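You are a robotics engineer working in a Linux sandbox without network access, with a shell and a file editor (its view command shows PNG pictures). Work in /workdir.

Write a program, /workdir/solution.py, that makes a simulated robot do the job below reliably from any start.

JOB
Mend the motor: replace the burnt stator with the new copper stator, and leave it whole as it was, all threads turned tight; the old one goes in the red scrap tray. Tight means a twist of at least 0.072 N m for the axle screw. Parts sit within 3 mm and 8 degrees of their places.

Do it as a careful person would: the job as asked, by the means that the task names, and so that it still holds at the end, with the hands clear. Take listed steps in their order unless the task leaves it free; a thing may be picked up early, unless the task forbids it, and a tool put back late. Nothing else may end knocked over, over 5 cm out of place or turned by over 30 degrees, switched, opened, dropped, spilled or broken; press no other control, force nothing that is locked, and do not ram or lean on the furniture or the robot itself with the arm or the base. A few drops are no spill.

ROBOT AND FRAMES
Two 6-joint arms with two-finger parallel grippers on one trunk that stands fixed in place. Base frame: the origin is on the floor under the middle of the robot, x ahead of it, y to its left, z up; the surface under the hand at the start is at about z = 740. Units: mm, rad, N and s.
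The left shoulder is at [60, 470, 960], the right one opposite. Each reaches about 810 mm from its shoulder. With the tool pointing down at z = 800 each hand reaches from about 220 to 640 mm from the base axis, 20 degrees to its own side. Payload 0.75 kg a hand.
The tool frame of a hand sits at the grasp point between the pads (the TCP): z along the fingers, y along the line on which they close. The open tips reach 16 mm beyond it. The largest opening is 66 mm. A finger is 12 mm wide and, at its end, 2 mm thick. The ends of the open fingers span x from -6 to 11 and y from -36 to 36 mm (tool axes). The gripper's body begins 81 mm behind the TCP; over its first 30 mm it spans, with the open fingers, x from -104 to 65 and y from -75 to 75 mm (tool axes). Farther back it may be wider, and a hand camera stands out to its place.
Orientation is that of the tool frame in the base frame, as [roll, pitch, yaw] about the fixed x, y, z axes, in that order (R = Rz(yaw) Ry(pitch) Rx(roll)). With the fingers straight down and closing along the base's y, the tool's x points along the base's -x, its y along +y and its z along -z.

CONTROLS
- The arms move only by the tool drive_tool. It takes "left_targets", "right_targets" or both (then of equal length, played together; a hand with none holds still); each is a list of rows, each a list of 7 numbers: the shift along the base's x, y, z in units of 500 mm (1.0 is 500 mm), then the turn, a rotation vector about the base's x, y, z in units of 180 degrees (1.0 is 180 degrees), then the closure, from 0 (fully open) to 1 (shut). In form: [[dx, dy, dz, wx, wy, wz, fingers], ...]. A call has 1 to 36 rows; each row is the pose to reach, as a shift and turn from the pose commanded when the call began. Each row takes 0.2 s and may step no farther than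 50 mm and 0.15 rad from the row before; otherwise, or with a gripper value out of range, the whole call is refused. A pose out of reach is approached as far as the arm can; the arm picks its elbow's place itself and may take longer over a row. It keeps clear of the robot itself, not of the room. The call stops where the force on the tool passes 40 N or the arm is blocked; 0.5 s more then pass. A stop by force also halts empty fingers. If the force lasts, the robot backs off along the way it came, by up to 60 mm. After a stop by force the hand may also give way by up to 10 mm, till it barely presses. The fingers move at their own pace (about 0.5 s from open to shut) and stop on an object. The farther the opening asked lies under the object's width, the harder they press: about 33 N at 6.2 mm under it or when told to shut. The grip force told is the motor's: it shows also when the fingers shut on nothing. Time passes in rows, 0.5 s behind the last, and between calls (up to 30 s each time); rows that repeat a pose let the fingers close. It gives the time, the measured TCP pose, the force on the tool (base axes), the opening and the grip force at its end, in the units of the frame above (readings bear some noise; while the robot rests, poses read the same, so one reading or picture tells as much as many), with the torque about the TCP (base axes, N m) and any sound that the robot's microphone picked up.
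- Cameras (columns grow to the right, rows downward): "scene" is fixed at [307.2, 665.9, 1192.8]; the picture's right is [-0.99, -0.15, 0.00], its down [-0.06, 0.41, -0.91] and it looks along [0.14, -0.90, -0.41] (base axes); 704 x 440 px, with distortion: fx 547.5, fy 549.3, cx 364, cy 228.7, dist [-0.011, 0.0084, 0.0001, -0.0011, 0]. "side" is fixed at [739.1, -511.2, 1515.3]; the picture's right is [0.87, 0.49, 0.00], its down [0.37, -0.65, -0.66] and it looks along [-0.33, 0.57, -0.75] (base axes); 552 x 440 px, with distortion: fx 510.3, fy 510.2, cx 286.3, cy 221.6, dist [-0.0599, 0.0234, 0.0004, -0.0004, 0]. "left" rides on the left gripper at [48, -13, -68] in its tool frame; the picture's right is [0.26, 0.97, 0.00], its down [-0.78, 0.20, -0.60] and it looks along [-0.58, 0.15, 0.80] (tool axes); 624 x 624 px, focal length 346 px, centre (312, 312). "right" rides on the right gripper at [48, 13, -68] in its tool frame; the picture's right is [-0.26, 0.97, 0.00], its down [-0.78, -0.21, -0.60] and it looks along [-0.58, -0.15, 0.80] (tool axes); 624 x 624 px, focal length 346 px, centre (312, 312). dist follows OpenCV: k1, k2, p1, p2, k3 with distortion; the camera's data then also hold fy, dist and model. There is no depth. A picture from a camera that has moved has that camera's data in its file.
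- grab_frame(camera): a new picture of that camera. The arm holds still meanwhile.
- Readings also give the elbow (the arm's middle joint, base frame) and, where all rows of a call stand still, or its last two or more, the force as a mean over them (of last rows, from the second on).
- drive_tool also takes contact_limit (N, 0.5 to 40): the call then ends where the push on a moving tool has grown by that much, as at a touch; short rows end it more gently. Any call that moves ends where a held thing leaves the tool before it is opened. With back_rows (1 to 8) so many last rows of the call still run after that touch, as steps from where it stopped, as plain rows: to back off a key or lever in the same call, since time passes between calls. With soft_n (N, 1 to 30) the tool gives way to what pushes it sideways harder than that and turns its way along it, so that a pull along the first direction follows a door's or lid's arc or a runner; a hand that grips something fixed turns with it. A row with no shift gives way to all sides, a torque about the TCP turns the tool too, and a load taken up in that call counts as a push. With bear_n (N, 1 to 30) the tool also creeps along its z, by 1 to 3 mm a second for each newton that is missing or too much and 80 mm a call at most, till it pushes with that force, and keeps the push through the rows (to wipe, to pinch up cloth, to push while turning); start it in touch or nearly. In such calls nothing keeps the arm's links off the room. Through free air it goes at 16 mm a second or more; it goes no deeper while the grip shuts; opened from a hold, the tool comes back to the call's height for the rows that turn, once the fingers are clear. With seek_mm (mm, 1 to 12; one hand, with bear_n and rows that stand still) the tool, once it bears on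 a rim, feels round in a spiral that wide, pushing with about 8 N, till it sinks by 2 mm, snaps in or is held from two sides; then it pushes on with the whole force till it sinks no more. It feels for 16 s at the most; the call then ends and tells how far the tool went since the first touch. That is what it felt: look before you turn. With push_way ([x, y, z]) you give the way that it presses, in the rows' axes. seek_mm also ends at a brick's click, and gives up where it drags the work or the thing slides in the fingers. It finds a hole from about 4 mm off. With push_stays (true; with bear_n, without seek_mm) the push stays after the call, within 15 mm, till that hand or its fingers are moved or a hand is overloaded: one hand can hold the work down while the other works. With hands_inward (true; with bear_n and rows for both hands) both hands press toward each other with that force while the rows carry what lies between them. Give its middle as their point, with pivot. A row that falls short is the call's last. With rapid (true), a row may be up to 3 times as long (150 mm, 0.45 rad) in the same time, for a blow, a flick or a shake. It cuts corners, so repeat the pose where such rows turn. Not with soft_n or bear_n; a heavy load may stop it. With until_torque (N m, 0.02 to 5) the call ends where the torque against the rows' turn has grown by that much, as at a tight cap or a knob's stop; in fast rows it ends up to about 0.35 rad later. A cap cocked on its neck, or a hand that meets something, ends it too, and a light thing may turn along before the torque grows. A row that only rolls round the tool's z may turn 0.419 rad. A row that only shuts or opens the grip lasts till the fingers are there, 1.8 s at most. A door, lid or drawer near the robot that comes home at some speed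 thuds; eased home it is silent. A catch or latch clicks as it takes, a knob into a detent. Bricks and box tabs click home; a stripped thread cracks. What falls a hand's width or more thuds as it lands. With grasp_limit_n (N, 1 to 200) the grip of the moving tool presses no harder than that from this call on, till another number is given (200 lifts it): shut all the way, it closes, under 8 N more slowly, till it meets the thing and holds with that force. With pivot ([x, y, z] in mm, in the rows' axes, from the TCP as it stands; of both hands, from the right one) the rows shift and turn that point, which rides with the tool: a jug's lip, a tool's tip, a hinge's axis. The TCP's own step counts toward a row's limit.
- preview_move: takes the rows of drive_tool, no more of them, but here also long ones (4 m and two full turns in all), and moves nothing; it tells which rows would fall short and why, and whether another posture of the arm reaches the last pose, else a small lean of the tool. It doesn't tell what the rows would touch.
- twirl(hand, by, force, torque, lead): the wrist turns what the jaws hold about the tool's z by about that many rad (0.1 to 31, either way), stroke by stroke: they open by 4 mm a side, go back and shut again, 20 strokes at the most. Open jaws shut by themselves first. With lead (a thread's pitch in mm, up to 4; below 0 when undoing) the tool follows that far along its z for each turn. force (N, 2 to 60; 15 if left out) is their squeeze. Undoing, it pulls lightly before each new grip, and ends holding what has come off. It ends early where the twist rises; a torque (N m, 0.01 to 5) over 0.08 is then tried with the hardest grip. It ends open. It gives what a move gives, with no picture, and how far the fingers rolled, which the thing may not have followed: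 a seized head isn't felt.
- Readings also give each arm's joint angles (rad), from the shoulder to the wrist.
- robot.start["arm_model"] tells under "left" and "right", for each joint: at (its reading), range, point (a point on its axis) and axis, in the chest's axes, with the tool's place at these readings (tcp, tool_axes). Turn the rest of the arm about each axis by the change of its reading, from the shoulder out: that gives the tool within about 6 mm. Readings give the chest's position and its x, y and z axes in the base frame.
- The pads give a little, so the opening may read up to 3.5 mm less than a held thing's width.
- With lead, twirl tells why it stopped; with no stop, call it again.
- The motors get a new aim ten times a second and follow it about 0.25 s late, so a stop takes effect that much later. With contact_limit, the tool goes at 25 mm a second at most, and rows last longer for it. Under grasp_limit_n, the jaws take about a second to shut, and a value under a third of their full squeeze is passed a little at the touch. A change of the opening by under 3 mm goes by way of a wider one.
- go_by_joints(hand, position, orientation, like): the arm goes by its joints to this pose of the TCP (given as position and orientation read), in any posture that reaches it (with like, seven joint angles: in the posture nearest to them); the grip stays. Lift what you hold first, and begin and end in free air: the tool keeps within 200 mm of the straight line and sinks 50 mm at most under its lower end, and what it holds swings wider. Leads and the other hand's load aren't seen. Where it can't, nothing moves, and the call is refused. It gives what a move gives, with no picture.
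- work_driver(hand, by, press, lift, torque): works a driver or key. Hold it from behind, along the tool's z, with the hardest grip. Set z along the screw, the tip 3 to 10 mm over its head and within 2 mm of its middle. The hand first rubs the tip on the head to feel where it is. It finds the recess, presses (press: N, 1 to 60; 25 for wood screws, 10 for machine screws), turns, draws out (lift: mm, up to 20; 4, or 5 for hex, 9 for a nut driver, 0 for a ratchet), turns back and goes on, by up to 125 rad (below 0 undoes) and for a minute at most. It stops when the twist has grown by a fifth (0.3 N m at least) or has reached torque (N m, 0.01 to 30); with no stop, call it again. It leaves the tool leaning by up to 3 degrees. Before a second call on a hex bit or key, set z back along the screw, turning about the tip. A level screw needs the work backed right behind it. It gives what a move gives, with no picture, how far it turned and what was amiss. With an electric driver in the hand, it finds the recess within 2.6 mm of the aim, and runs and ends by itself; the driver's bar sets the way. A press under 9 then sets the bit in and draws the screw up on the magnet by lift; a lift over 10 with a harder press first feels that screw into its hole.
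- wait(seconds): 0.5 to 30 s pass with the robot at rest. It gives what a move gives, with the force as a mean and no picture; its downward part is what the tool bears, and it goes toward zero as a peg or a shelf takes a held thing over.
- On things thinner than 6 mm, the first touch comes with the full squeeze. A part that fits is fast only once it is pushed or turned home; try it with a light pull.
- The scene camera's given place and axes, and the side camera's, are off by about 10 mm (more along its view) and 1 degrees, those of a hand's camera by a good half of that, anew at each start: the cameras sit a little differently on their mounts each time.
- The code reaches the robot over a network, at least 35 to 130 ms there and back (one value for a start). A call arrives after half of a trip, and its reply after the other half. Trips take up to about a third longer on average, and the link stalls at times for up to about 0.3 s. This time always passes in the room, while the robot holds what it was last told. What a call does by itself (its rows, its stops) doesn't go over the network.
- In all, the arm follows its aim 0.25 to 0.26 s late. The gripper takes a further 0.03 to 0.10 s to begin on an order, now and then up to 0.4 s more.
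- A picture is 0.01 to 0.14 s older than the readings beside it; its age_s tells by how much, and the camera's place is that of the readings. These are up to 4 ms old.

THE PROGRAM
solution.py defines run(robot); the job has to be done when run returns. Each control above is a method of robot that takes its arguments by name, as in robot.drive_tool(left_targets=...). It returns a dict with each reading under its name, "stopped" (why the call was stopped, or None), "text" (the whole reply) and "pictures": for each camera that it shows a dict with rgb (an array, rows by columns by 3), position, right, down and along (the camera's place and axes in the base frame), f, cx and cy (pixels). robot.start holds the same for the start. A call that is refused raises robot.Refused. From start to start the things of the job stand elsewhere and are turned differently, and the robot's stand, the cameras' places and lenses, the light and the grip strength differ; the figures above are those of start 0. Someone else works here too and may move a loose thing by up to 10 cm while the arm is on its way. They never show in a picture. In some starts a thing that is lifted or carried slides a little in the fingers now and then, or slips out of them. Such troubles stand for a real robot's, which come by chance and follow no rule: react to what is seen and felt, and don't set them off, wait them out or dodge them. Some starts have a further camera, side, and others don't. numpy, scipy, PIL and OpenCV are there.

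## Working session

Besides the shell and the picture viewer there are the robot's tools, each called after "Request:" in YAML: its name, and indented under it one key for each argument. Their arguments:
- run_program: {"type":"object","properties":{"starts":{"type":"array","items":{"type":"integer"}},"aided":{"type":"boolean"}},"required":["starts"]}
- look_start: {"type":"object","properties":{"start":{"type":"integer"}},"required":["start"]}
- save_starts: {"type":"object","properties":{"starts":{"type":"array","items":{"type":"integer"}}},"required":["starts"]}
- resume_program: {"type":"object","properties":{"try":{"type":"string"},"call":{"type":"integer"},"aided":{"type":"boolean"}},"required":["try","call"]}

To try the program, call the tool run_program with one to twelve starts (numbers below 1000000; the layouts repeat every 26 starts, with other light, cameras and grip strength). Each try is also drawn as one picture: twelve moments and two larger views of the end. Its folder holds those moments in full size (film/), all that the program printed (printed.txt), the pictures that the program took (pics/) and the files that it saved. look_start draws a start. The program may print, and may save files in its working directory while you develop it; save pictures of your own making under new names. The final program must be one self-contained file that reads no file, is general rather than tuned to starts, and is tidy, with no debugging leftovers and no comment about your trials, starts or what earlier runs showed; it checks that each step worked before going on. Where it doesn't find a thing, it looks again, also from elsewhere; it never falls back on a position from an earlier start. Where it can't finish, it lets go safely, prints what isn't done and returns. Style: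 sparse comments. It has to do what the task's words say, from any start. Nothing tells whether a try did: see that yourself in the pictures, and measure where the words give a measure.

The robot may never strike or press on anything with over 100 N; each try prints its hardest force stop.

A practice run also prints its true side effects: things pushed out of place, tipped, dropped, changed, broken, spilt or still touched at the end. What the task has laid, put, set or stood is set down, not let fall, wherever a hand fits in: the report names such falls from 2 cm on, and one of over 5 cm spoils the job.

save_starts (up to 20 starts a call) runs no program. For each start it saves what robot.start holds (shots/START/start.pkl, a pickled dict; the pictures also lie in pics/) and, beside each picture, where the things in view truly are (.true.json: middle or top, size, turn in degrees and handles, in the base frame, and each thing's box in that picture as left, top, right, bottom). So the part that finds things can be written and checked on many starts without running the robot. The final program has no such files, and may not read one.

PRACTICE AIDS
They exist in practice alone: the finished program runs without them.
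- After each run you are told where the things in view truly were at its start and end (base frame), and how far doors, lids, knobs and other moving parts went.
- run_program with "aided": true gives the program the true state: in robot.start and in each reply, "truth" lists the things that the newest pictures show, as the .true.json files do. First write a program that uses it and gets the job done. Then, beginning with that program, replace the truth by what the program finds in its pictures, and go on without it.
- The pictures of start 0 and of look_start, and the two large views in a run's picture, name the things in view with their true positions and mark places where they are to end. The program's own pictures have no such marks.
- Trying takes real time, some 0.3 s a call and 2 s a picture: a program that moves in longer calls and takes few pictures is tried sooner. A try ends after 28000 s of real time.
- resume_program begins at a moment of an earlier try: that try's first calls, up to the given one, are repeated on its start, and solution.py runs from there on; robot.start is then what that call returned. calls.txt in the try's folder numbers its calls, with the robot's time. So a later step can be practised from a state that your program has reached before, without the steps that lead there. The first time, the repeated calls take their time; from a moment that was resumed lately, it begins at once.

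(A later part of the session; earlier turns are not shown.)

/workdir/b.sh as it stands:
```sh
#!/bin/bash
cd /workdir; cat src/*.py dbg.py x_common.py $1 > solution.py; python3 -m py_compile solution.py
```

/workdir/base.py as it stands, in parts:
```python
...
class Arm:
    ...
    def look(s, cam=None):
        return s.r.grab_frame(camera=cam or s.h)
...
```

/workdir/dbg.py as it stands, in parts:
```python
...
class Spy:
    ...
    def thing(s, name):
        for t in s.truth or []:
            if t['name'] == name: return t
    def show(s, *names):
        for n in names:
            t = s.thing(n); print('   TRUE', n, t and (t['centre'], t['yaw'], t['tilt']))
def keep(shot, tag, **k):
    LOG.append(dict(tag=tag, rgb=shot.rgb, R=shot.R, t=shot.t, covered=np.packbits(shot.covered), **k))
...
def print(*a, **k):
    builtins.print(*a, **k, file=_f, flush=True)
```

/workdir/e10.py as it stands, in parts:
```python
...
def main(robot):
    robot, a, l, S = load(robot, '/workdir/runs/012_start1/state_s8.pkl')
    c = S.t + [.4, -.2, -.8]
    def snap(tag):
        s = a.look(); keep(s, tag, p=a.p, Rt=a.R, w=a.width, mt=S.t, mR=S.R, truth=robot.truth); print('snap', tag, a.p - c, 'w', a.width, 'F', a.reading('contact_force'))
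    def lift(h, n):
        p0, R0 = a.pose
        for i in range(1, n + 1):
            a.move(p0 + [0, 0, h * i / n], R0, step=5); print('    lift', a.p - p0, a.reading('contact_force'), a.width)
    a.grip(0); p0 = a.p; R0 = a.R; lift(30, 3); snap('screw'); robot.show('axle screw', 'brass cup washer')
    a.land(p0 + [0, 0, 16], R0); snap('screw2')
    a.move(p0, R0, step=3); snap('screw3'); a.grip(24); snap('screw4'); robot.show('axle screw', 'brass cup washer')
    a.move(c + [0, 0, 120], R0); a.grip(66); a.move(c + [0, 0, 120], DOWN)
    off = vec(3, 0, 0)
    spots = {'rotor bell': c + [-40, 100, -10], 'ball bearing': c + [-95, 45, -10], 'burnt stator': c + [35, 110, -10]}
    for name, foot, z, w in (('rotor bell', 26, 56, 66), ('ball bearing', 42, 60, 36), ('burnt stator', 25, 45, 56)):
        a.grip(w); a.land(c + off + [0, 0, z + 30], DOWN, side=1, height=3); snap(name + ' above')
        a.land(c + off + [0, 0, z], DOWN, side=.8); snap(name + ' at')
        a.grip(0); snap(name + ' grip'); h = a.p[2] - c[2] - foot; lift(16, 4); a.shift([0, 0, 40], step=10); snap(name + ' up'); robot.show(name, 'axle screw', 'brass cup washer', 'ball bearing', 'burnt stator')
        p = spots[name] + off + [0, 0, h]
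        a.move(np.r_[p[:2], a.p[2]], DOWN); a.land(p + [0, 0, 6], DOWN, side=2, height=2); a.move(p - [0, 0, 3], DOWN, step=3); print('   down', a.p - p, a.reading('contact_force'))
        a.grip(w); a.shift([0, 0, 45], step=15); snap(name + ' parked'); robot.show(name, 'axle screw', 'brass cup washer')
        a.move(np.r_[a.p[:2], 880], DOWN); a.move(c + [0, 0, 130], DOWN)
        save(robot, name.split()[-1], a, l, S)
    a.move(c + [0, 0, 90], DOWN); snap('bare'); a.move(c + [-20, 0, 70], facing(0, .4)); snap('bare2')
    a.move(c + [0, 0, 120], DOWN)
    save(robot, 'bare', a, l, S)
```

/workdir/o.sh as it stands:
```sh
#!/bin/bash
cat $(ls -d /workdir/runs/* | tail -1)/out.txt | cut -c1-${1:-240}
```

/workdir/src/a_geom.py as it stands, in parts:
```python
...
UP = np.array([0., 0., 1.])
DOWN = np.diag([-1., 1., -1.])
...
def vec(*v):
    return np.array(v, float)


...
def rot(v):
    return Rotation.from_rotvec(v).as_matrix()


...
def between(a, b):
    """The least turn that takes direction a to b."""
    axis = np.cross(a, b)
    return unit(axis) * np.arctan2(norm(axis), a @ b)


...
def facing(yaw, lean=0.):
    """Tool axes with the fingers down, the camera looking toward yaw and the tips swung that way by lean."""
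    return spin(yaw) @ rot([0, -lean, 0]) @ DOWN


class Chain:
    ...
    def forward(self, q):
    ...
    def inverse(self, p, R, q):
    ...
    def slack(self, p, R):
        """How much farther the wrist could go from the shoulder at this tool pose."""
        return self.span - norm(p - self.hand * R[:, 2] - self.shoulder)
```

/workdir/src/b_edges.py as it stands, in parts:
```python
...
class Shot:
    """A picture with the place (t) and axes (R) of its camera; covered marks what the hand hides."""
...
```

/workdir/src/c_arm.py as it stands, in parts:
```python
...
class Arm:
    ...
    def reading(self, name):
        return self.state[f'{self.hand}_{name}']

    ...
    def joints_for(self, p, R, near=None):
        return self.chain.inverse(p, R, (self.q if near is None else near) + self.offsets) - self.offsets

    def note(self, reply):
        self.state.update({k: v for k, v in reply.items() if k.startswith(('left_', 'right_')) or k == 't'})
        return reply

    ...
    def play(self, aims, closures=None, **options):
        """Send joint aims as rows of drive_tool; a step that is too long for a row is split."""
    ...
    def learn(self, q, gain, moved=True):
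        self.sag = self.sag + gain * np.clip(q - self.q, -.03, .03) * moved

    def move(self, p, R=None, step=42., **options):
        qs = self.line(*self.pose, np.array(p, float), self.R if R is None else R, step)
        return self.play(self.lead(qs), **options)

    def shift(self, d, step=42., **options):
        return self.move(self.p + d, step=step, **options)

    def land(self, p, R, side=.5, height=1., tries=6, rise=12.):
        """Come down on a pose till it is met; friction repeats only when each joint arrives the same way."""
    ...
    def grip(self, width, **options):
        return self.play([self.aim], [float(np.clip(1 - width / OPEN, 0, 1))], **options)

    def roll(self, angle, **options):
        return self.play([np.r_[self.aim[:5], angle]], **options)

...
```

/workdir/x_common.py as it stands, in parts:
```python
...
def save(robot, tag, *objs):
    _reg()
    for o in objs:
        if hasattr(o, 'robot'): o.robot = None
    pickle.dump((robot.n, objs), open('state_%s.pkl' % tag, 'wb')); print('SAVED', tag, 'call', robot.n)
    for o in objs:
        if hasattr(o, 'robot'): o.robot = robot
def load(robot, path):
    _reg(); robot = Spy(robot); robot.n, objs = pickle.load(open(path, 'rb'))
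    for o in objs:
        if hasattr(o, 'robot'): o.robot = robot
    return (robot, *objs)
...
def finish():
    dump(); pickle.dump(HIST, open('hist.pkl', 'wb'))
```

View /workdir/m.png

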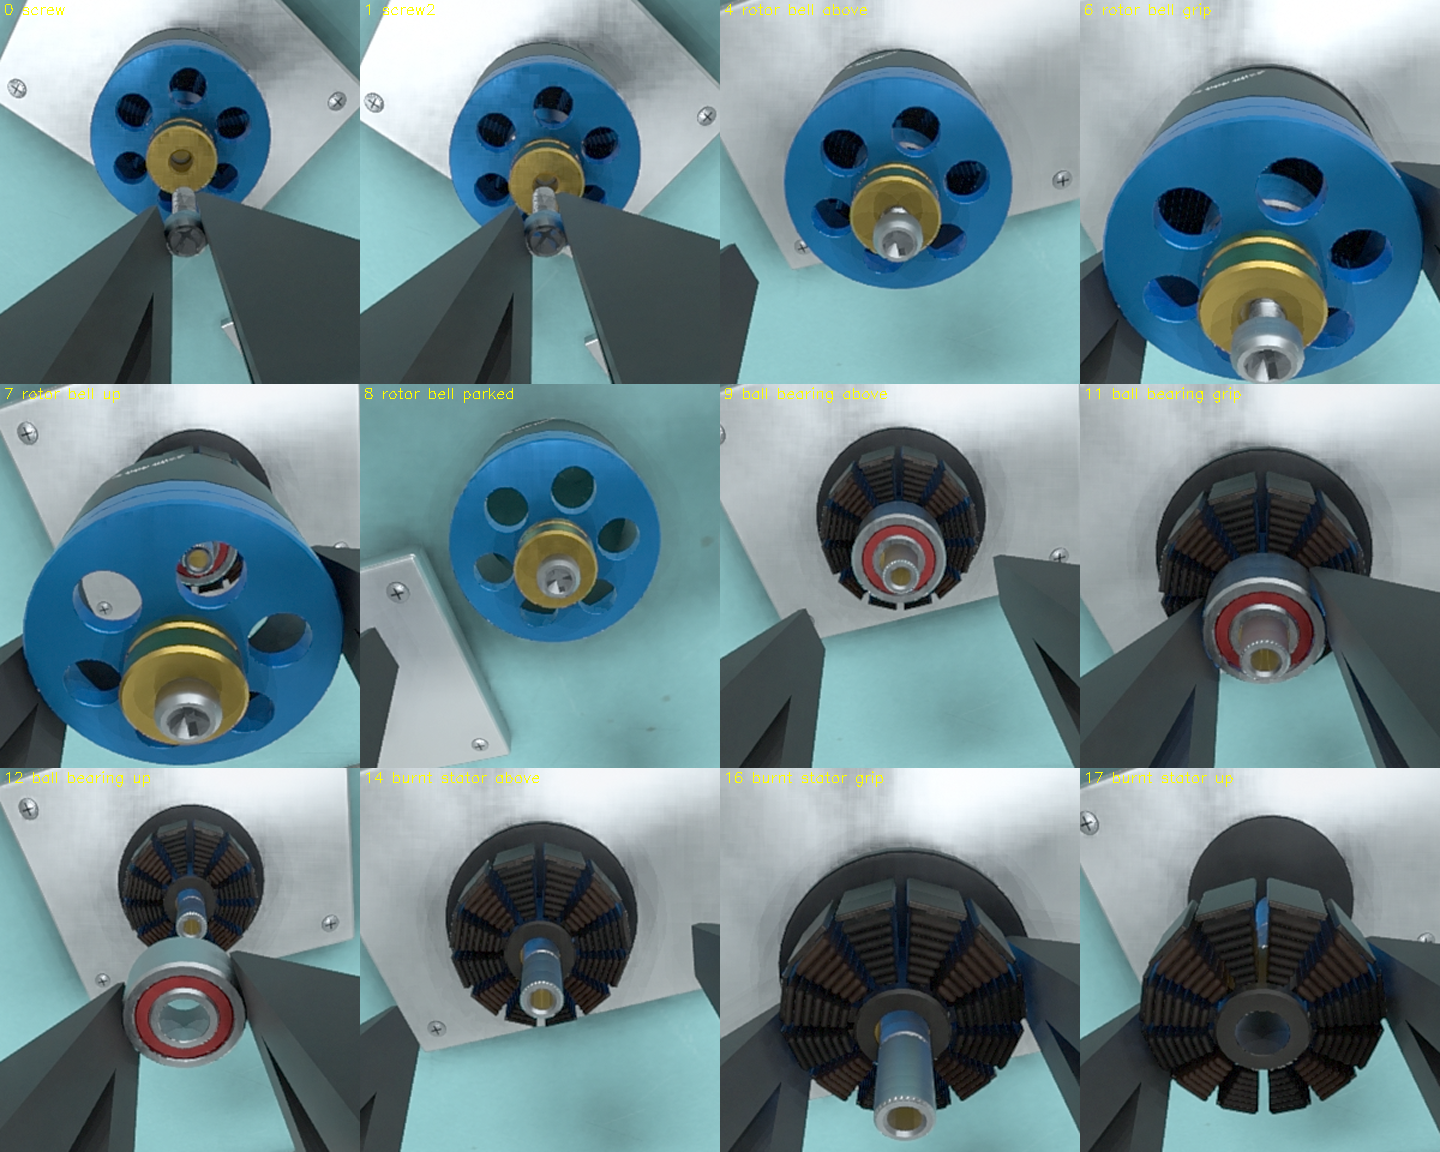

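```bash
cd /workdir && cat > dev/common.py <<'E'
import glob,pickle,sys,json,os
import numpy as np
for f in sorted(glob.glob('/workdir/src/*.py')): exec(compile(open(f).read(),f,'exec'))
np.set_printoptions(precision=2,suppress=True,linewidth=170)
def start(n): return pickle.load(open('/workdir/shots/%d/start.pkl'%n,'rb'))
def chain(n,hand='right'):
    d=start(n); return Chain(d['arm_model'][hand],np.array(d['chest position']))
def truth(n):
    t={}
    for f in glob.glob('/workdir/shots/%d/pics/*.true.json'%n):
        for x in json.load(open(f))['things']: t[x['name']]=x
    return t
def log(run): return pickle.load(open(glob.glob('/workdir/runs/'+run+'*')[0]+'/log.pkl','rb'))
def shot_of(d):
    rgb=d['rgb'] if 'rgb' in d else cv2.imdecode(d['png'],1)
    s=Shot(dict(rgb=rgb,f=345.6,cx=312,cy=312),d['R'],d['t']); s.covered=np.unpackbits(d['covered']).reshape(624,624); return s
E
cat > dev/k2.py <<'E'
exec(open('/workdir/dev/common.py').read())
c=chain(1);H=[]
for r in ('011','012','013'): H+=pickle.load(open(glob.glob('/workdir/runs/'+r+'*')[0]+'/hist.pkl','rb'))
E=[];T=[];P=[]
for h,aim,q,W,hd,sag,t in H:
    if h!='right':continue
    p,R,J=c.forward(q); tau=J.T@np.r_[W[:3]/1000*1,W[3:]]*np.array([1]*6) if 0 else (J[:3].T@W[:3]/1000+J[3:].T@W[3:])
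    E.append(aim-q);T.append(tau);P.append(p)
E,T,P=map(np.array,(E,T,P));k=(np.abs(P[:,:2]-[474,-154]).max(1)<15)&(P[:,2]<850)
for j in range(6):
    A=np.c_[E[k,j],np.ones(k.sum())];x=np.linalg.lstsq(A,T[k,j],rcond=None)[0];print(j,'K',x[0],'e at zero torque',-x[1]/x[0]*1000,'res',(A@x-T[k,j]).std(),'range',E[k,j].min()*1000,E[k,j].max()*1000)
E
python3 dev/k2.py; python3 - <<'E'
exec(open('/workdir/dev/common.py').read())
c=chain(1);print(c.span,c.hand)
for r in (500,540,560,580,590,595,600,604):
    p=c.shoulder+vec(r*.8,r*.6,-150);q=c.inverse(p,DOWN,vec(.6,.2,1,0,1.4,.6));print(r,c.slack(p,DOWN),q)
E
```

```text
0 K -45.64072045705823 e at zero torque -0.36690649419948573 res 0.24467711726321323 range -5.560974986680178 2.942775556442623
1 K -102.64266838937658 e at zero torque -19.71147358975444 res 0.8952298567908303 range -41.61756762576585 -3.8406339645967735
2 K -129.90160011891126 e at zero torque -8.352525659848586 res 1.2341651932628317 range -21.069802980723253 2.5830548792813435
3 K -5.311967848808384 e at zero torque 4.409643245617403 res 0.11394886593290952 range -7.039383929971152 3.646918916948932
4 K -150.65833763538848 e at zero torque -0.31213224987700555 res 0.6815234358937603 range -9.840442091778367 13.534541731077931
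5 K -0.15398056050495523 e at zero torque 26.47456945100893 res 0.029931927378619105 range -12.18328900984389 10.586053096048431
605.8861386746562 199.7172501312794
500 103.42041351460489 [0.64 0.69 1.38 0.   1.07 0.64]
540 63.60226010125052 [0.64 0.83 1.12 0.   1.2  0.64]
560 43.68350175393152 [0.64 0.91 0.96 0.   1.27 0.64]
580 23.75917231713015 [0.64 1.01 0.76 0.   1.37 0.64]
590 13.795094188576968 [0.64 1.08 0.62 0.   1.44 0.64]
595 8.812604710357732 [0.64 1.12 0.54 0.   1.48 0.64]
600 3.8298248961058334 [0.64 1.18 0.42 0.   1.54 0.64]
604 -0.15660318487323366 [0.64 1.27 0.3  0.   1.63 0.64]
```

```bash
cd /workdir && cat > e11.py <<'E'
def run(robot):
    try: main(robot)
    finally: finish()
def main(robot):
    robot, a, l, S = load(robot, '/workdir/runs/013_start1/state_bearing.pkl')
    c = S.t + [.4, -.2, -.8]
    def snap(tag):
        s = a.look(); keep(s, tag, p=a.p, Rt=a.R, w=a.width, mt=S.t, mR=S.R, truth=robot.truth); print('snap', tag, a.p - c, 'w', a.width, 'F', a.reading('contact_force'))
    a.grip(56); a.land(c + [3, 0, 45], DOWN, side=.6); a.grip(0); p0 = a.p; print('held', p0 - c)
    a.move(p0 + [0, 0, 30], DOWN, step=8); a.move(p0 + [0, 0, 60], DOWN, step=15); snap('up')
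    a.move(p0 + [-30, 30, 100], DOWN); snap('bare'); a.move(p0 + [-70, 0, 60], facing(0, .3)); snap('bare2'); a.move(p0 + [0, 0, 70], DOWN)
    for d in ([0, 0], [1, 0], [-1, 0], [0, 1], [0, -1], [1.7, 0], [-1.7, 0], [0, 1.7], [0, -1.7], [2.5, 0], [-2.5, 0], [0, 2.5], [0, -2.5]):
        p = p0 + [*d, 39]
        a.land(p, DOWN, side=.4, height=1.5); m = a.p - p0; snap('over')
        a.move(p - [0, 0, 12], DOWN, step=3); print('TRY', d, 'from', m, 'to', a.p - p0, a.reading('contact_force'))
        if a.p[2] - p0[2] > 32:
            a.move(p - [0, 0, 24], DOWN, step=3); print('   harder', a.p - p0, a.reading('contact_force'))
        a.move(p + [0, 0, 8], DOWN, step=10)
    save(robot, 'over', a, l, S, p0)
    p = p0 + [2, 2, 38]; a.land(p, DOWN, side=.6, height=1.5)
    r = a.note(robot.drive_tool(right_targets=[[0, 0, 0, 0, 0, 0, 1.]] * 2, bear_n=6, seek_mm=5)); print(a.p - p0, r['t']); snap('seek'); robot.show('burnt stator')
E
./b.sh e11.py
```

```text
(no output)
```

Request:
resume_program:
  try: "013_start1"
  call: 136
  aided: true

```text
start 1: the program ran to its end; ended at 306 s after 96 calls; force stops 0; side effects: lm burnt is still touched; picture: runs/014_start1/film.png
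truly, at the start (base frame, mm): copper stator middle [356.0, -189.0, 749.0], turned 160.0 degrees; ball bearing middle [465.0, -150.0, 798.0], turned -90.0 degrees; rotor bell middle [465.0, -150.0, 792.0], turned -90.0 degrees; brass cup washer middle [465.0, -150.0, 812.0], turned -90.0 degrees; axle screw middle [465.0, -150.0, 811.0], turned -90.0 degrees; burnt stator middle [465.0, -150.0, 784.0], turned -90.0 degrees; scrap top [340.0, 75.0, 744.0], turned -105.0 degrees; yellow screwdriver middle [381.0, -322.0, 824.0], turned -113.0 degrees; red scrap tray middle [340.0, 75.0, 756.0], turned -105.0 degrees; screwdriver holder middle [389.0, -303.0, 768.0], turned -113.0 degrees; stator holder middle [480.0, 65.0, 749.0], turned -90.0 degrees; motor leaflet middle [764.0, -214.0, 873.0], turned -79.0 degrees
truly, at the end (base frame, mm): copper stator middle [356.0, -189.0, 749.0], turned 160.0 degrees; ball bearing middle [370.0, -105.0, 745.0], turned -91.0 degrees; rotor bell middle [422.0, -50.0, 756.0], turned -90.0 degrees; brass cup washer middle [422.0, -50.0, 776.0], turned -90.0 degrees; axle screw middle [423.0, -50.0, 774.0], turned 2.0 degrees; burnt stator middle [465.0, -150.0, 805.0], turned -90.0 degrees; scrap top [340.0, 75.0, 744.0], turned -105.0 degrees; screwdriver holder middle [389.0, -303.0, 768.0], turned -113.0 degrees; yellow screwdriver middle [381.0, -322.0, 824.0], turned -113.0 degrees; stator holder middle [480.0, 65.0, 749.0], turned -90.0 degrees; red scrap tray middle [340.0, 75.0, 756.0], turned -105.0 degrees; motor leaflet middle [764.0, -214.0, 873.0], turned -79.0 degrees
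```

```bash
cd /workdir && ./o.sh 500 | grep -v -e 'snap over' | sed 's/\] sag.*\]//'
```

```text
   land True 1 miss [-0.43 -0.38  0.35] [ 0.27 -0.21  0.11 1.8s
held [ 2.68 -1.07 43.96]
snap up [  1.62  -1.49 100.82] w 39.6 F [1.6, 0.8, -6.1]
snap bare [-30.23  31.23 141.48] w 39.6 F [1.6, 0.9, -5.4]
snap bare2 [-67.76   1.59 104.45] w 39.6 F [5.8, 7.2, -3.9]
   land True 4 miss [0.24 0.11 0.46] [ 0.18  0.26 -0.35 6.4s
TRY [0, 0] from [ 0.24  0.11 39.46] to [-0.23  0.52 27.23] [2.0, 1.4, 2.4]
   land True 3 miss [ 0.13  0.1  -0.55] [ 0.05  0.27 -0.06 4.8s
TRY [1, 0] from [ 1.13  0.1  38.45] to [ 0.87  0.05 27.56] [-0.2, 0.3, 1.6]
   land True 3 miss [-0.27 -0.03  0.82] [ 0.22 -0.13  0.07 4.9s
TRY [-1, 0] from [-1.27 -0.03 39.82] to [-0.03  0.12 27.33] [0.3, 1.2, 2.0]
   land True 1 miss [0.15 0.36 0.59] [-0.07  0.05  0.17 1.7s
TRY [0, 1] from [ 0.15  1.36 39.59] to [ 0.49  0.09 26.69] [0.6, 0.3, 2.6]
   land False 6 miss [ 0.43 -0.89 -0.12] [ 0.05  0.16 -0.05 9.7s
TRY [0, -1] from [ 0.43 -1.89 38.88] to [ 2.79 -1.12 36.19] [0.4, -0.9, 15.1]
   harder [ 5.94  0.83 34.49] [-3.4, -4.2, 22.8]
   land True 1 miss [-0.06  0.34 -0.7 ] [-0.19 -0.    0.06 1.6s
TRY [1.7, 0] from [ 1.64  0.34 38.3 ] to [ 1.27  0.18 28.22] [2.3, 2.0, 2.1]
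   land True 3 miss [ 0.14 -0.33 -0.5 ] [-0.07  0.05  0.19 4.8s
TRY [-1.7, 0] from [-1.56 -0.33 38.5 ] to [ 0.97  0.25 29.7 ] [2.5, 1.9, 2.7]
   land True 4 miss [-0.15  0.04 -0.54] [-0.05  0.27 -0.06 6.4s
TRY [0, 1.7] from [-0.15  1.74 38.46] to [ 2.7   2.41 34.69] [2.4, 1.9, 12.2]
   harder [ 6.06  3.23 34.77] [-2.5, -3.4, 22.7]
   land True 5 miss [-0.07  0.25  0.52] [ 0.04 -0.12  0.07 8.2s
TRY [0, -1.7] from [-0.07 -1.45 39.52] to [ 1.46 -0.1  29.45] [2.4, 2.6, 2.9]
   land True 2 miss [-0.36  0.02 -0.71] [-0.07  0.05  0.06 3.2s
TRY [2.5, 0] from [ 2.14  0.02 38.29] to [ 1.48  0.95 27.76] [-0.5, 0.7, 3.4]
   land True 2 miss [-0.17  0.07  0.18] [0.17 0.15 0.07 3.2s
TRY [-2.5, 0] from [-2.67  0.07 39.18] to [-0.02  1.34 35.39] [1.6, 1.5, 15.7]
   harder [ 0.54  1.08 31.85] [-8.1, -5.3, 21.2]
   land True 1 miss [ 0.34  0.05 -0.83] [ 0.06  0.15 -0.18 1.6s
TRY [0, 2.5] from [ 0.34  2.55 38.17] to [ 0.58  1.61 29.02] [1.6, 0.7, 6.7]
   land True 3 miss [0.13 0.31 1.49] [ 0.16  0.04 -0.05 4.9s
TRY [0, -2.5] from [ 0.13 -2.19 40.49] to [ 0.96 -2.75 30.22] [1.9, 2.2, 12.6]
SAVED over call 227
   land True 3 miss [ 0.15  0.14 -0.11] [-0.18  0.05 -0.06 4.9s
  #231 drive_tool {'bear_n': 6, 'seek_mm': 5} stopped in row 2 (right hand): it sank and bears again, or is held from two sides; the commanded pose is now the measured one ['the right tool went since the first touch: [0.2, -0.3, -7.3]', 'stopped in row 2 (right hand): it sank and bears again, or is held from two sides; the commanded pose is now the measured one']
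[ 2.7   0.5  14.69] 305.8
snap seek [ 5.37 -0.57 58.65] w 39.4 F [3.7, 4.2, 2.0]
   TRUE burnt stator ([465.0, -150.0, 805.0], -90.0, 5)
```

```bash
cd /workdir && cat > e12.py <<'E'
def run(robot):
    try: main(robot)
    finally: finish()
def main(robot):
    robot, a, l, S = load(robot, '/workdir/runs/013_start1/state_bearing.pkl')
    c = S.t + [.4, -.2, -.8]
    def snap(tag):
        s = a.look(); keep(s, tag, p=a.p, Rt=a.R, w=a.width, mt=S.t, mR=S.R, truth=robot.truth); print('snap', tag, a.p - c, 'w', a.width, 'F', a.reading('contact_force'))
    off = vec(3, 0, 0)
    for name, spot, z0, z, w, clear, held in (('ball bearing', [-91.36, 45.08], 7.8, 59.8, 36, 23, [3.18, -.7]), ('rotor bell', [-37.45, 99.85], 19.3, 55.65, 66, 12, [3.26, -.9])):
        a.grip(w); a.move(c + [*spot, 130], DOWN); a.land(c + [*spot, z0 + 45], DOWN, side=2, height=3); snap(name + ' above')
        a.land(c + [*spot, z0], DOWN, side=.6); snap(name + ' at'); a.grip(0); snap(name + ' grip'); d = a.p - c - [*spot, z0]
        a.move(c + [*spot, 130], DOWN); a.move(c + [*held, 130], DOWN); snap(name + ' up'); robot.show(name)
        p = c + [*held, z] + d
        if name == 'rotor bell':
            a.land(p + [0, 0, 40], DOWN, side=1, height=2)
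            save(robot, 'bellover', a, l, S, p)
        a.land(p + [0, 0, clear], DOWN); snap(name + ' over'); robot.show(name, 'axle screw', 'brass cup washer')
        a.move(p - [0, 0, 4], DOWN, step=2.5); print('down', a.p - p); snap(name + ' in'); a.grip(w); a.shift([0, 0, 40], step=15); snap(name + ' left');  robot.show(name, 'axle screw', 'brass cup washer')
        a.move(c + [0, 0, 130], DOWN)
    save(robot, 'built', a, l, S)
E
./b.sh e12.py
```

```text
(no output)
```

Request:
resume_program:
  try: "013_start1"
  call: 136
  aided: true

```text
start 1: the program ran to its end; ended at 238 s after 53 calls; force stops 0; side effects: none; picture: runs/015_start1/film.png
truly, at the start (base frame, mm): copper stator middle [356.0, -189.0, 749.0], turned 160.0 degrees; ball bearing middle [465.0, -150.0, 798.0], turned -90.0 degrees; rotor bell middle [465.0, -150.0, 792.0], turned -90.0 degrees; brass cup washer middle [465.0, -150.0, 812.0], turned -90.0 degrees; axle screw middle [465.0, -150.0, 811.0], turned -90.0 degrees; burnt stator middle [465.0, -150.0, 784.0], turned -90.0 degrees; scrap top [340.0, 75.0, 744.0], turned -105.0 degrees; yellow screwdriver middle [381.0, -322.0, 824.0], turned -113.0 degrees; red scrap tray middle [340.0, 75.0, 756.0], turned -105.0 degrees; screwdriver holder middle [389.0, -303.0, 768.0], turned -113.0 degrees; stator holder middle [480.0, 65.0, 749.0], turned -90.0 degrees; motor leaflet middle [764.0, -214.0, 873.0], turned -79.0 degrees
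truly, at the end (base frame, mm): copper stator middle [356.0, -189.0, 749.0], turned 160.0 degrees; ball bearing middle [465.0, -150.0, 798.0], turned -88.0 degrees; rotor bell middle [465.0, -150.0, 792.0], turned -91.0 degrees; brass cup washer middle [465.0, -150.0, 812.0], turned -91.0 degrees; axle screw middle [465.0, -150.0, 816.0], turned 0.0 degrees; burnt stator middle [465.0, -150.0, 784.0], turned -88.0 degrees; scrap top [340.0, 75.0, 744.0], turned -105.0 degrees; yellow screwdriver middle [381.0, -322.0, 824.0], turned -113.0 degrees; screwdriver holder middle [389.0, -303.0, 768.0], turned -113.0 degrees; stator holder middle [480.0, 65.0, 749.0], turned -90.0 degrees; red scrap tray middle [340.0, 75.0, 756.0], turned -105.0 degrees; motor leaflet middle [764.0, -214.0, 873.0], turned -79.0 degrees
```

```bash
cd /workdir && ./o.sh 500 | grep -v -e 'land True' | sed 's/\] sag.*\]//'; python3 dev/sheet.py - 4 1.2 160,100,460,420 0 3 4 6 7 11 12 13
```

```text
snap ball bearing above [-90.36  45.69  52.98] w 36.0 F [0.4, 1.5, 2.8]
snap ball bearing at [-91.44  44.98   7.75] w 36.0 F [-5.6, -4.9, 3.4]
snap ball bearing grip [-90.45  46.39   7.67] w 20.2 F [-1.6, -1.7, 2.8]
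snap ball bearing up [  3.45  -2.65 127.9 ] w 20.2 F [-9.5, -7.1, -0.8]
   TRUE ball bearing ([465.0, -152.0, 866.0], -91.0, 0)
snap ball bearing over [ 4.42  0.26 82.44] w 20.2 F [-1.0, -0.1, 2.4]
   TRUE ball bearing ([466.0, -149.0, 820.0], -90.0, 0)
   TRUE axle screw ([423.0, -50.0, 774.0], 2.0, 0)
   TRUE brass cup washer ([422.0, -50.0, 776.0], -90.0, 0)
down [ 2.65 -0.78 14.17]
snap ball bearing in [ 6.74 -0.17 73.85] w 20.5 F [-7.9, -7.0, 24.8]
snap ball bearing left [ 6.7  -2.05 97.35] w 36.4 F [1.3, 0.7, -5.3]
   TRUE ball bearing ([467.0, -149.0, 813.0], -86.0, 29)
   TRUE axle screw ([423.0, -50.0, 774.0], 2.0, 0)
   TRUE brass cup washer ([422.0, -50.0, 776.0], -90.0, 0)
snap rotor bell above [-37.9   98.92  63.49] w 65.8 F [-2.3, -2.6, 1.9]
snap rotor bell at [-37.13  99.41  18.44] w 65.8 F [-7.3, -8.9, 2.8]
snap rotor bell grip [-36.53  99.32  18.46] w 48.1 F [-6.4, -8.1, 2.4]
snap rotor bell up [  4.83  -3.98 126.59] w 48.1 F [10.6, 8.7, -3.2]
   TRUE rotor bell ([465.0, -153.0, 864.0], -91.0, 0)
SAVED bellover call 177
snap rotor bell over [ 4.2  -1.81 66.23] w 48.1 F [1.1, 2.0, 2.0]
   TRUE rotor bell ([465.0, -151.0, 803.0], -91.0, 0)
   TRUE axle screw ([465.0, -150.0, 822.0], 0.0, 0)
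   TRUE brass cup washer ([465.0, -151.0, 824.0], -90.0, 0)
down [ 0.67  0.48 -0.06]
snap rotor bell in [ 4.85 -0.95 54.75] w 48.1 F [0.3, 0.3, 7.8]
snap rotor bell left [ 5.68 -2.94 91.93] w 65.8 F [0.4, 0.2, -5.3]
   TRUE rotor bell ([465.0, -150.0, 792.0], -91.0, 0)
   TRUE axle screw ([465.0, -150.0, 816.0], 0.0, 0)
   TRUE brass cup washer ([465.0, -150.0, 812.0], -91.0, 0)
SAVED built call 189
```

View /workdir/m.png

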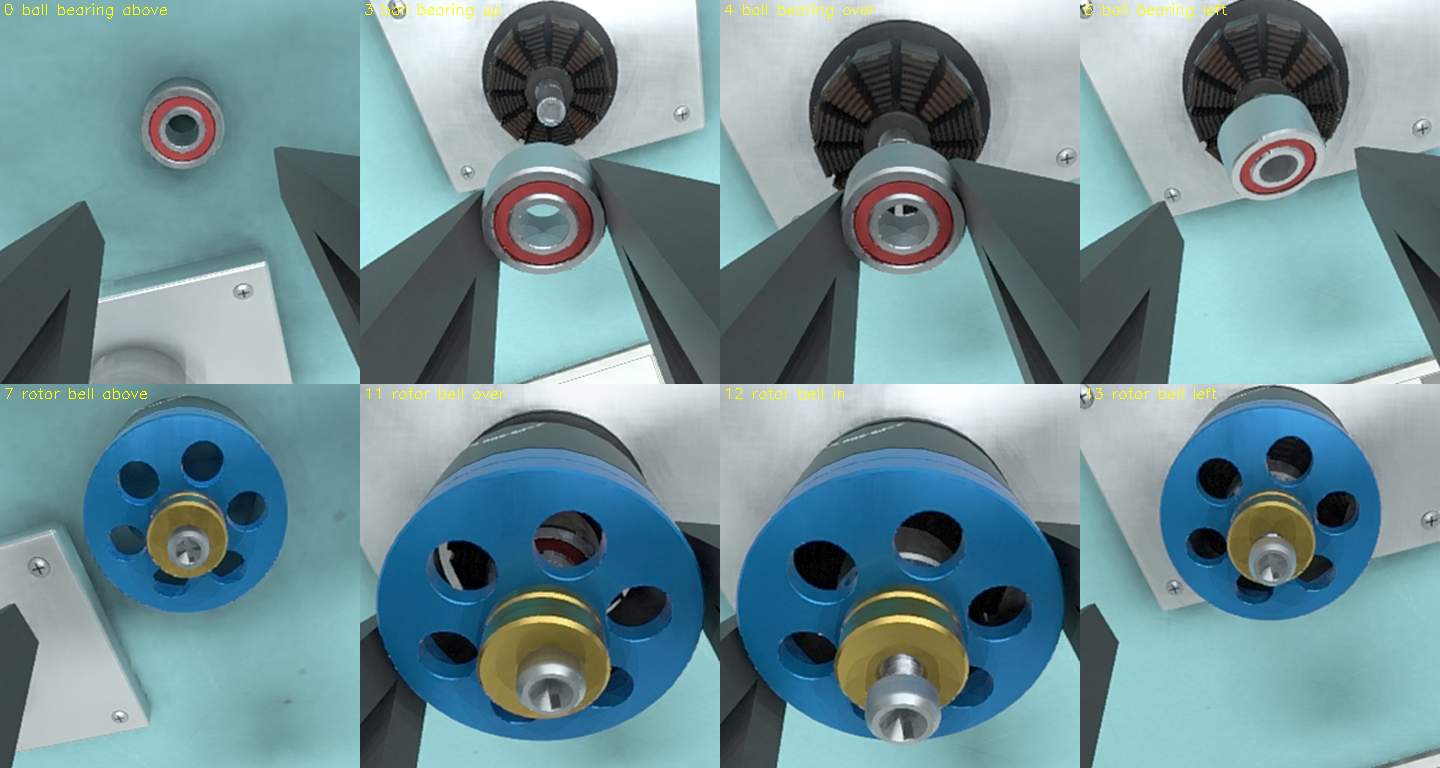

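```bash
cd /workdir && cat > e13.py <<'E'
def run(robot):
    try: main(robot)
    finally: finish()
def main(robot):
    robot, a, l, S = load(robot, '/workdir/runs/015_start1/state_built.pkl')
    c = S.t + [.4, -.2, -.8]
    def snap(tag):
        s = a.look(); keep(s, tag, p=a.p, Rt=a.R, w=a.width, mt=S.t, mR=S.R, truth=robot.truth); t = robot.thing('axle screw'); print('snap', tag, t['centre'], t['yaw'], t['tilt'])
    def still():
        a.play([a.aim] * 4); return np.array([a.reading('torque')[2], 1000 * (a.aim[5] - a.q[5])])
    a.grip(22); a.move(c + [0, 0, 100], DOWN); a.roll(-2.9); R0 = a.R; R0 = rot(between(R0[:, 2], -UP)) @ R0
    p = c + [0, 0, 85] - 1.5 * R0[:, 0]; a.land(p, R0); q = a.joints_for(p, R0)
    for i in range(9):
        a.play([np.r_[(q + a.sag)[:5], -2.9]]); snap('s%d' % i)
        a.grip(0, grasp_limit_n=8); print(i, 'w', a.width, a.reading('finger_force'), 'miss', a.p - p, a.state['t'])
        T = []
        for j6 in (0, 2.9):
            a.roll(j6); T.append(still())
        print('     T', *T, 'miss', a.p - p)
        a.grip(22); a.roll(-2.9); a.learn(q, .5, vec(1, 1, 1, 1, 1, 0))
    snap('seated'); save(robot, 'seated', a, l, S, p, R0)
    for force in (8, 12, 18, 25, 200):
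        a.play([np.r_[(q + a.sag)[:5], -2.9]])
        a.grip(0, grasp_limit_n=force); print('force', force, 'w', a.width, a.reading('finger_force'), 'miss', a.p - p)
        for d in (.03, .06, .1, .15, .2, .3, .5, .8):
            a.roll(-2.9 + d); print('     ', d, still())
        a.grip(22); snap('f%d' % force)
E
./b.sh e13.py
```

```text
(no output)
```

Request:
resume_program:
  try: "015_start1"
  call: 189
  aided: true

```text
start 1: the program ran to its end; ended at 489 s after 191 calls; force stops 0; side effects: none; picture: runs/016_start1/film.png
truly, at the start (base frame, mm): copper stator middle [356.0, -189.0, 749.0], turned 160.0 degrees; ball bearing middle [465.0, -150.0, 798.0], turned -90.0 degrees; rotor bell middle [465.0, -150.0, 792.0], turned -90.0 degrees; brass cup washer middle [465.0, -150.0, 812.0], turned -90.0 degrees; axle screw middle [465.0, -150.0, 811.0], turned -90.0 degrees; burnt stator middle [465.0, -150.0, 784.0], turned -90.0 degrees; scrap top [340.0, 75.0, 744.0], turned -105.0 degrees; yellow screwdriver middle [381.0, -322.0, 824.0], turned -113.0 degrees; red scrap tray middle [340.0, 75.0, 756.0], turned -105.0 degrees; screwdriver holder middle [389.0, -303.0, 768.0], turned -113.0 degrees; stator holder middle [480.0, 65.0, 749.0], turned -90.0 degrees; motor leaflet middle [764.0, -214.0, 873.0], turned -79.0 degrees
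truly, at the end (base frame, mm): copper stator middle [356.0, -189.0, 749.0], turned 160.0 degrees; ball bearing middle [460.0, -140.0, 803.0], turned 14.0 degrees; rotor bell middle [466.0, -152.0, 800.0], turned 164.0 degrees; brass cup washer middle [537.0, -161.0, 744.0], turned -69.0 degrees; axle screw middle [536.0, -160.0, 750.0], turned 13.0 degrees; burnt stator middle [465.0, -150.0, 784.0], turned 28.0 degrees; scrap top [340.0, 75.0, 744.0], turned -105.0 degrees; yellow screwdriver middle [381.0, -322.0, 824.0], turned -113.0 degrees; screwdriver holder middle [389.0, -303.0, 768.0], turned -113.0 degrees; stator holder middle [480.0, 65.0, 749.0], turned -90.0 degrees; red scrap tray middle [340.0, 75.0, 756.0], turned -105.0 degrees; motor leaflet middle [764.0, -214.0, 873.0], turned -79.0 degrees
```

```bash
cd /workdir && ./o.sh 300
```

```text
   land False 6 miss [ 3.68 -3.79  3.51] [ 0.04 -0.2  -0.73] sag [ 16.   4.   3.   6. -11.  -6.] 9.7s
snap s0 [469.0, -158.0, 820.0] 5.0 13
0 w 14.6 5.4 miss [ 5.77 -6.99  3.78] 259.2
     T [0.1  6.05] [0.09 7.51] miss [0.08 1.61 2.81]
snap s1 [536.0, -160.0, 750.0] 13.0 18
1 w 0.0 17.5 miss [-5.91  9.03 -1.15] 273.4
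     T [0.04 0.85] [0.05 5.92] miss [-7.69 11.67 -0.95]
snap s2 [536.0, -160.0, 750.0] 13.0 18
2 w 19.0 6.4 miss [-3.31  7.49  1.29] 287.8
  #220 drive_tool {} stopped in row 3 (right hand): the held thing left the tool; the commanded pose is now the measured one ['stopped in row 3 (right hand): the held thing left the tool; the commanded pose is now the measured one']
     T [ 0.04 -4.25] [ 0.01 22.7 ] miss [-7.34 12.21 -3.84]
snap s3 [536.0, -160.0, 750.0] 13.0 18
3 w 0.0 18.1 miss [ 3.95 -6.45 -0.45] 302.0
     T [0.   3.61] [ 0.03 20.01] miss [ 2.14 -3.59 -1.35]
snap s4 [536.0, -160.0, 750.0] 13.0 18
4 w 0.0 26.2 miss [-1.11 -0.8   0.89] 316.2
     T [0.04 0.61] [-0.01 23.74] miss [-4.03  1.73 -2.49]
snap s5 [536.0, -160.0, 750.0] 13.0 18
5 w 0.0 18.3 miss [-1.83 -0.32 -0.86] 330.3
     T [-0.01 -2.39] [ 0.01 24.69] miss [-6.52  6.16 -1.53]
snap s6 [536.0, -160.0, 750.0] 13.0 18
6 w 0.2 20.5 miss [-2.81  2.01 -0.16] 344.1
     T [-0.01 -2.27] [ 0.03 17.52] miss [-6.21  6.48 -1.61]
snap s7 [536.0, -160.0, 750.0] 13.0 18
7 w 0.0 24.0 miss [-2.41  1.83 -0.13] 357.8
     T [0.05 0.94] [ 0.03 19.44] miss [-6.71  7.38 -1.22]
snap s8 [536.0, -160.0, 750.0] 13.0 18
8 w 0.0 19.4 miss [-2.21  1.32 -0.64] 371.8
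     T [0.07 4.07] [ 0.   22.09] miss [-5.31  5.68 -0.37]
snap seated [536.0, -160.0, 750.0] 13.0 18
SAVED seated call 280
force 8 w 0.0 18.3 miss [-2.21  2.42 -0.14]
      0.03 [ 0.02 10.83]
      0.06 [-0.01 10.08]
      0.1 [0.01 6.74]
      0.15 [-0.02  3.3 ]
      0.2 [0.   6.45]
      0.3 [-0.01  0.15]
      0.5 [0.02 5.98]
      0.8 [ 0.  -2.1]
snap f8 [536.0, -160.0, 750.0] 13.0 18
force 12 w 0.0 19.0 miss [-3.52  1.53 -0.95]
      0.03 [ 0.03 13.47]
      0.06 [-0.03  7.19]
      0.1 [-0.02 10.81]
      0.15 [ 0.   12.35]
      0.2 [-0.03  3.44]
      0.3 [0.01 1.73]
      0.5 [-0.02  1.4 ]
      0.8 [-0.07 -0.99]
snap f12 [536.0, -160.0, 750.0] 13.0 18
force 18 w 0.5 0.0 miss [-2.81  2.34  0.98]
      0.03 [ 0.02 12.28]
      0.06 [0.01 5.77]
      0.1 [-0.01  6.19]
      0.15 [0.   4.34]
      0.2 [0.   6.15]
      0.3 [-0.02  7.  ]
      0.5 [-0.03 -0.22]
      0.8 [0.04 0.41]
snap f18 [536.0, -160.0, 750.0] 13.0 18
force 25 w 0.0 26.1 miss [-2.91  1.13  0.07]
      0.03 [-0.03  9.45]
      0.06 [-0.02 11.32]
      0.1 [-0.02  6.79]
      0.15 [-0.03  7.45]
      0.2 [-0.03  8.43]
      0.3 [-0.02  6.95]
      0.5 [-0.02  4.75]
      0.8 [-0.01 -1.79]
snap f25 [536.0, -160.0, 750.0] 13.0 18
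force 200 w 0.0 25.7 miss [-3.01  1.73  0.97]
      0.03 [-0.01 12.7 ]
      0.06 [-0.03  7.74]
      0.1 [0.06 8.8 ]
      0.15 [-0.01  7.01]
      0.2 [-0.04  8.41]
      0.3 [-0.02  2.28]
      0.5 [-0.03  6.96]
      0.8 [-0.04 -1.9 ]
snap f200 [536.0, -160.0, 750.0] 13.0 18
```

```bash
cd /workdir && python3 - <<'E'
exec(open('/workdir/dev/common.py').read())
c=chain(1)
H=pickle.load(open('runs/016_start1/hist.pkl','rb'))
for h,aim,q,W,hd,sag,t in H[:11]: print(t,c.forward(q)[0],'e',(1000*(aim-q)).round(0),'q6 %.2f'%q[5],W[:3],(sag*1000).round(0))
E
python3 dev/sheet.py 016 2 1 0,0,624,624 0 1; ls runs/016_start1/film; head -200 runs/016_start1/calls.txt | tail -12
```

```text
239.6 [ 464.2 -151.9  881.4] e [ -0. -34. -15.   6.   6.  -1.] q6 0.69 [ 1.9  1.6 -4.8] [  1. -21. -11.  -1.   3.   1.]
240.6 [ 465.1 -151.3  850.9] e [-4. -7. -3.  2. -0. -1.] q6 0.70 [0.7 1.2 2.9] [  1. -21. -11.  -1.   3.   1.]
243.0 [ 465.  -152.8  848.2] e [ -1. -11.  -6.  -0.   1.  -6.] q6 -2.89 [2.6 2.7 2.7] [  1. -21. -11.  -1.   3.   1.]
244.6 [ 467.8 -155.9  840.4] e [ 4.  1. -0.  0. -4. -3.] q6 -2.89 [ 1.2 -0.7  8.1] [  1. -21. -11.  -1.   3.   1.]
246.2 [ 464.1 -151.6  841.6] e [ -0.   7.   7.  -1. -14.  -6.] q6 -2.89 [-1.  -1.2 12.7] [  5. -15.  -7.   3.   1.   1.]
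247.8 [ 464.1 -151.7  841.4] e [ -2.  13.   8.  -1. -16. -13.] q6 -2.88 [-1.8 -3.1 16.7] [  4. -10.  -2.   3.  -5.  -1.]
249.4 [ 468.1 -156.   839.9] e [ 7. 17.  6.  3. -9. -9.] q6 -2.89 [ 0.7 -0.9 19. ] [ 2. -6.  0.  3. -8. -5.]
251.1 [ 467.8 -157.8  838.9] e [ 14.  18.   9.   1. -15.  -7.] q6 -2.89 [ 0.3 -3.2 21. ] [ 6. -1.  0.  5. -6. -5.]
252.7 [ 467.6 -157.5  838.9] e [ 18.  20.  11.   3. -18. -12.] q6 -2.89 [-1.2 -2.8 21.9] [11.  1.  1.  5. -8. -4.]
253.5 [ 467.7 -157.4  839. ] e [ 25.  10.   5.   8. -14.  -8.] q6 -2.89 [ 2.2 -3.  18.3] [ 16.   4.   3.   6. -11.  -6.]
259.2 [ 469.7 -160.7  839.1] e [ 30.  12.   2.  16. -11.  -8.] q6 -2.89 [ 1.1 -4.7 15.6] [ 16.   4.   3.   6. -11.  -6.]
00_178s.png
01_199s.png
02_209s.png
03_235s.png
04_261s.png
05_290s.png
06_308s.png
07_341s.png
08_380s.png
09_421s.png
10_444s.png
11_489s.png
189 238.4 s drive_tool
190 239.6 s drive_tool
191 240.6 s drive_tool
192 243.0 s drive_tool
193 244.6 s drive_tool
194 246.2 s drive_tool
195 247.8 s drive_tool
196 249.4 s drive_tool
197 251.1 s drive_tool
198 252.7 s drive_tool
199 253.5 s drive_tool
200 253.6 s grab_frame
```

View /workdir/m.png

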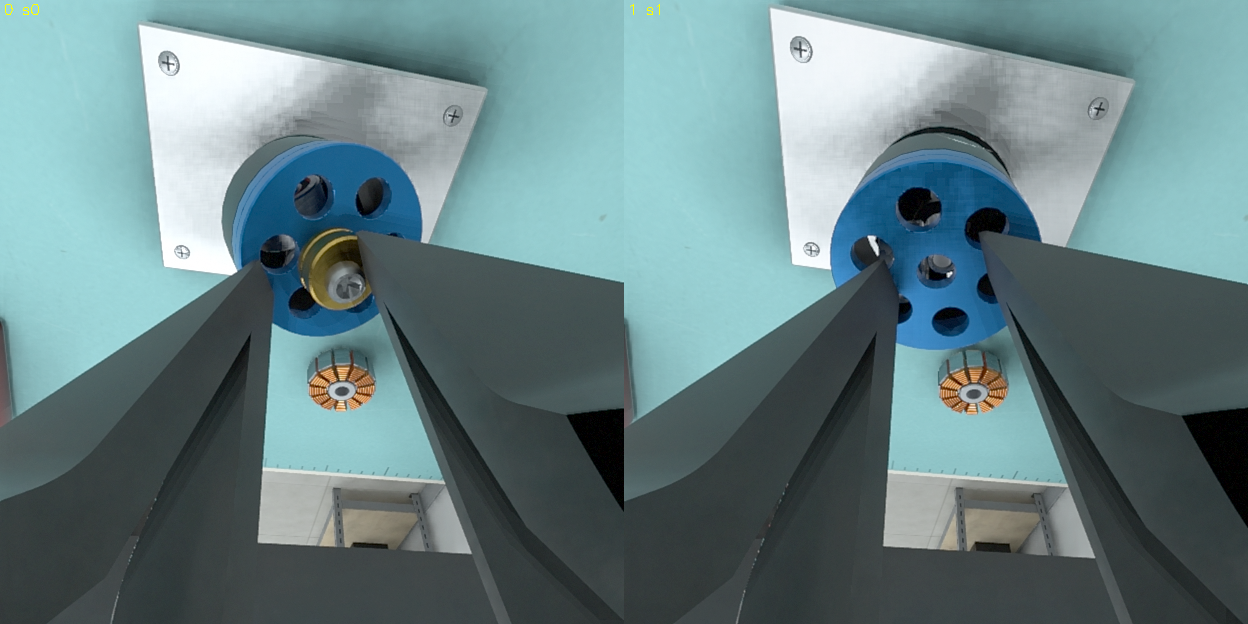

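```bash
cd /workdir && python3 - <<'E'
s=open('e13.py').read()
s=s.replace("015_start1/state_built.pkl","012_start1/state_s8.pkl")
s=s.replace("a.move(c + [0, 0, 100], DOWN); a.roll(-2.9);","a.move(c + [0, 0, 100]); a.roll(-2.9);")
open('e13.py','w').write(s)
E
./b.sh e13.py
```

```text
(no output)
```

Request:
resume_program:
  try: "012_start1"
  call: 74
  aided: true

```text
start 1: the program ran to its end; ended at 354 s after 188 calls; force stops 0; side effects: none; picture: runs/017_start1/film.png
truly, at the start (base frame, mm): copper stator middle [356.0, -189.0, 749.0], turned 160.0 degrees; ball bearing middle [465.0, -150.0, 798.0], turned -90.0 degrees; rotor bell middle [465.0, -150.0, 792.0], turned -90.0 degrees; brass cup washer middle [465.0, -150.0, 812.0], turned -90.0 degrees; axle screw middle [465.0, -150.0, 811.0], turned -90.0 degrees; burnt stator middle [465.0, -150.0, 784.0], turned -90.0 degrees; scrap top [340.0, 75.0, 744.0], turned -105.0 degrees; yellow screwdriver middle [381.0, -322.0, 824.0], turned -113.0 degrees; red scrap tray middle [340.0, 75.0, 756.0], turned -105.0 degrees; screwdriver holder middle [389.0, -303.0, 768.0], turned -113.0 degrees; stator holder middle [480.0, 65.0, 749.0], turned -90.0 degrees; motor leaflet middle [764.0, -214.0, 873.0], turned -79.0 degrees
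truly, at the end (base frame, mm): copper stator middle [356.0, -189.0, 749.0], turned 160.0 degrees; ball bearing middle [465.0, -150.0, 798.0], turned -90.0 degrees; rotor bell middle [465.0, -150.0, 792.0], turned -90.0 degrees; brass cup washer middle [465.0, -150.0, 812.0], turned -90.0 degrees; axle screw middle [465.0, -150.0, 811.0], turned -36.0 degrees; burnt stator middle [465.0, -150.0, 784.0], turned -90.0 degrees; scrap top [340.0, 75.0, 744.0], turned -105.0 degrees; yellow screwdriver middle [381.0, -322.0, 824.0], turned -113.0 degrees; screwdriver holder middle [389.0, -303.0, 768.0], turned -113.0 degrees; stator holder middle [480.0, 65.0, 749.0], turned -90.0 degrees; red scrap tray middle [340.0, 75.0, 756.0], turned -105.0 degrees; motor leaflet middle [764.0, -214.0, 873.0], turned -79.0 degrees
```

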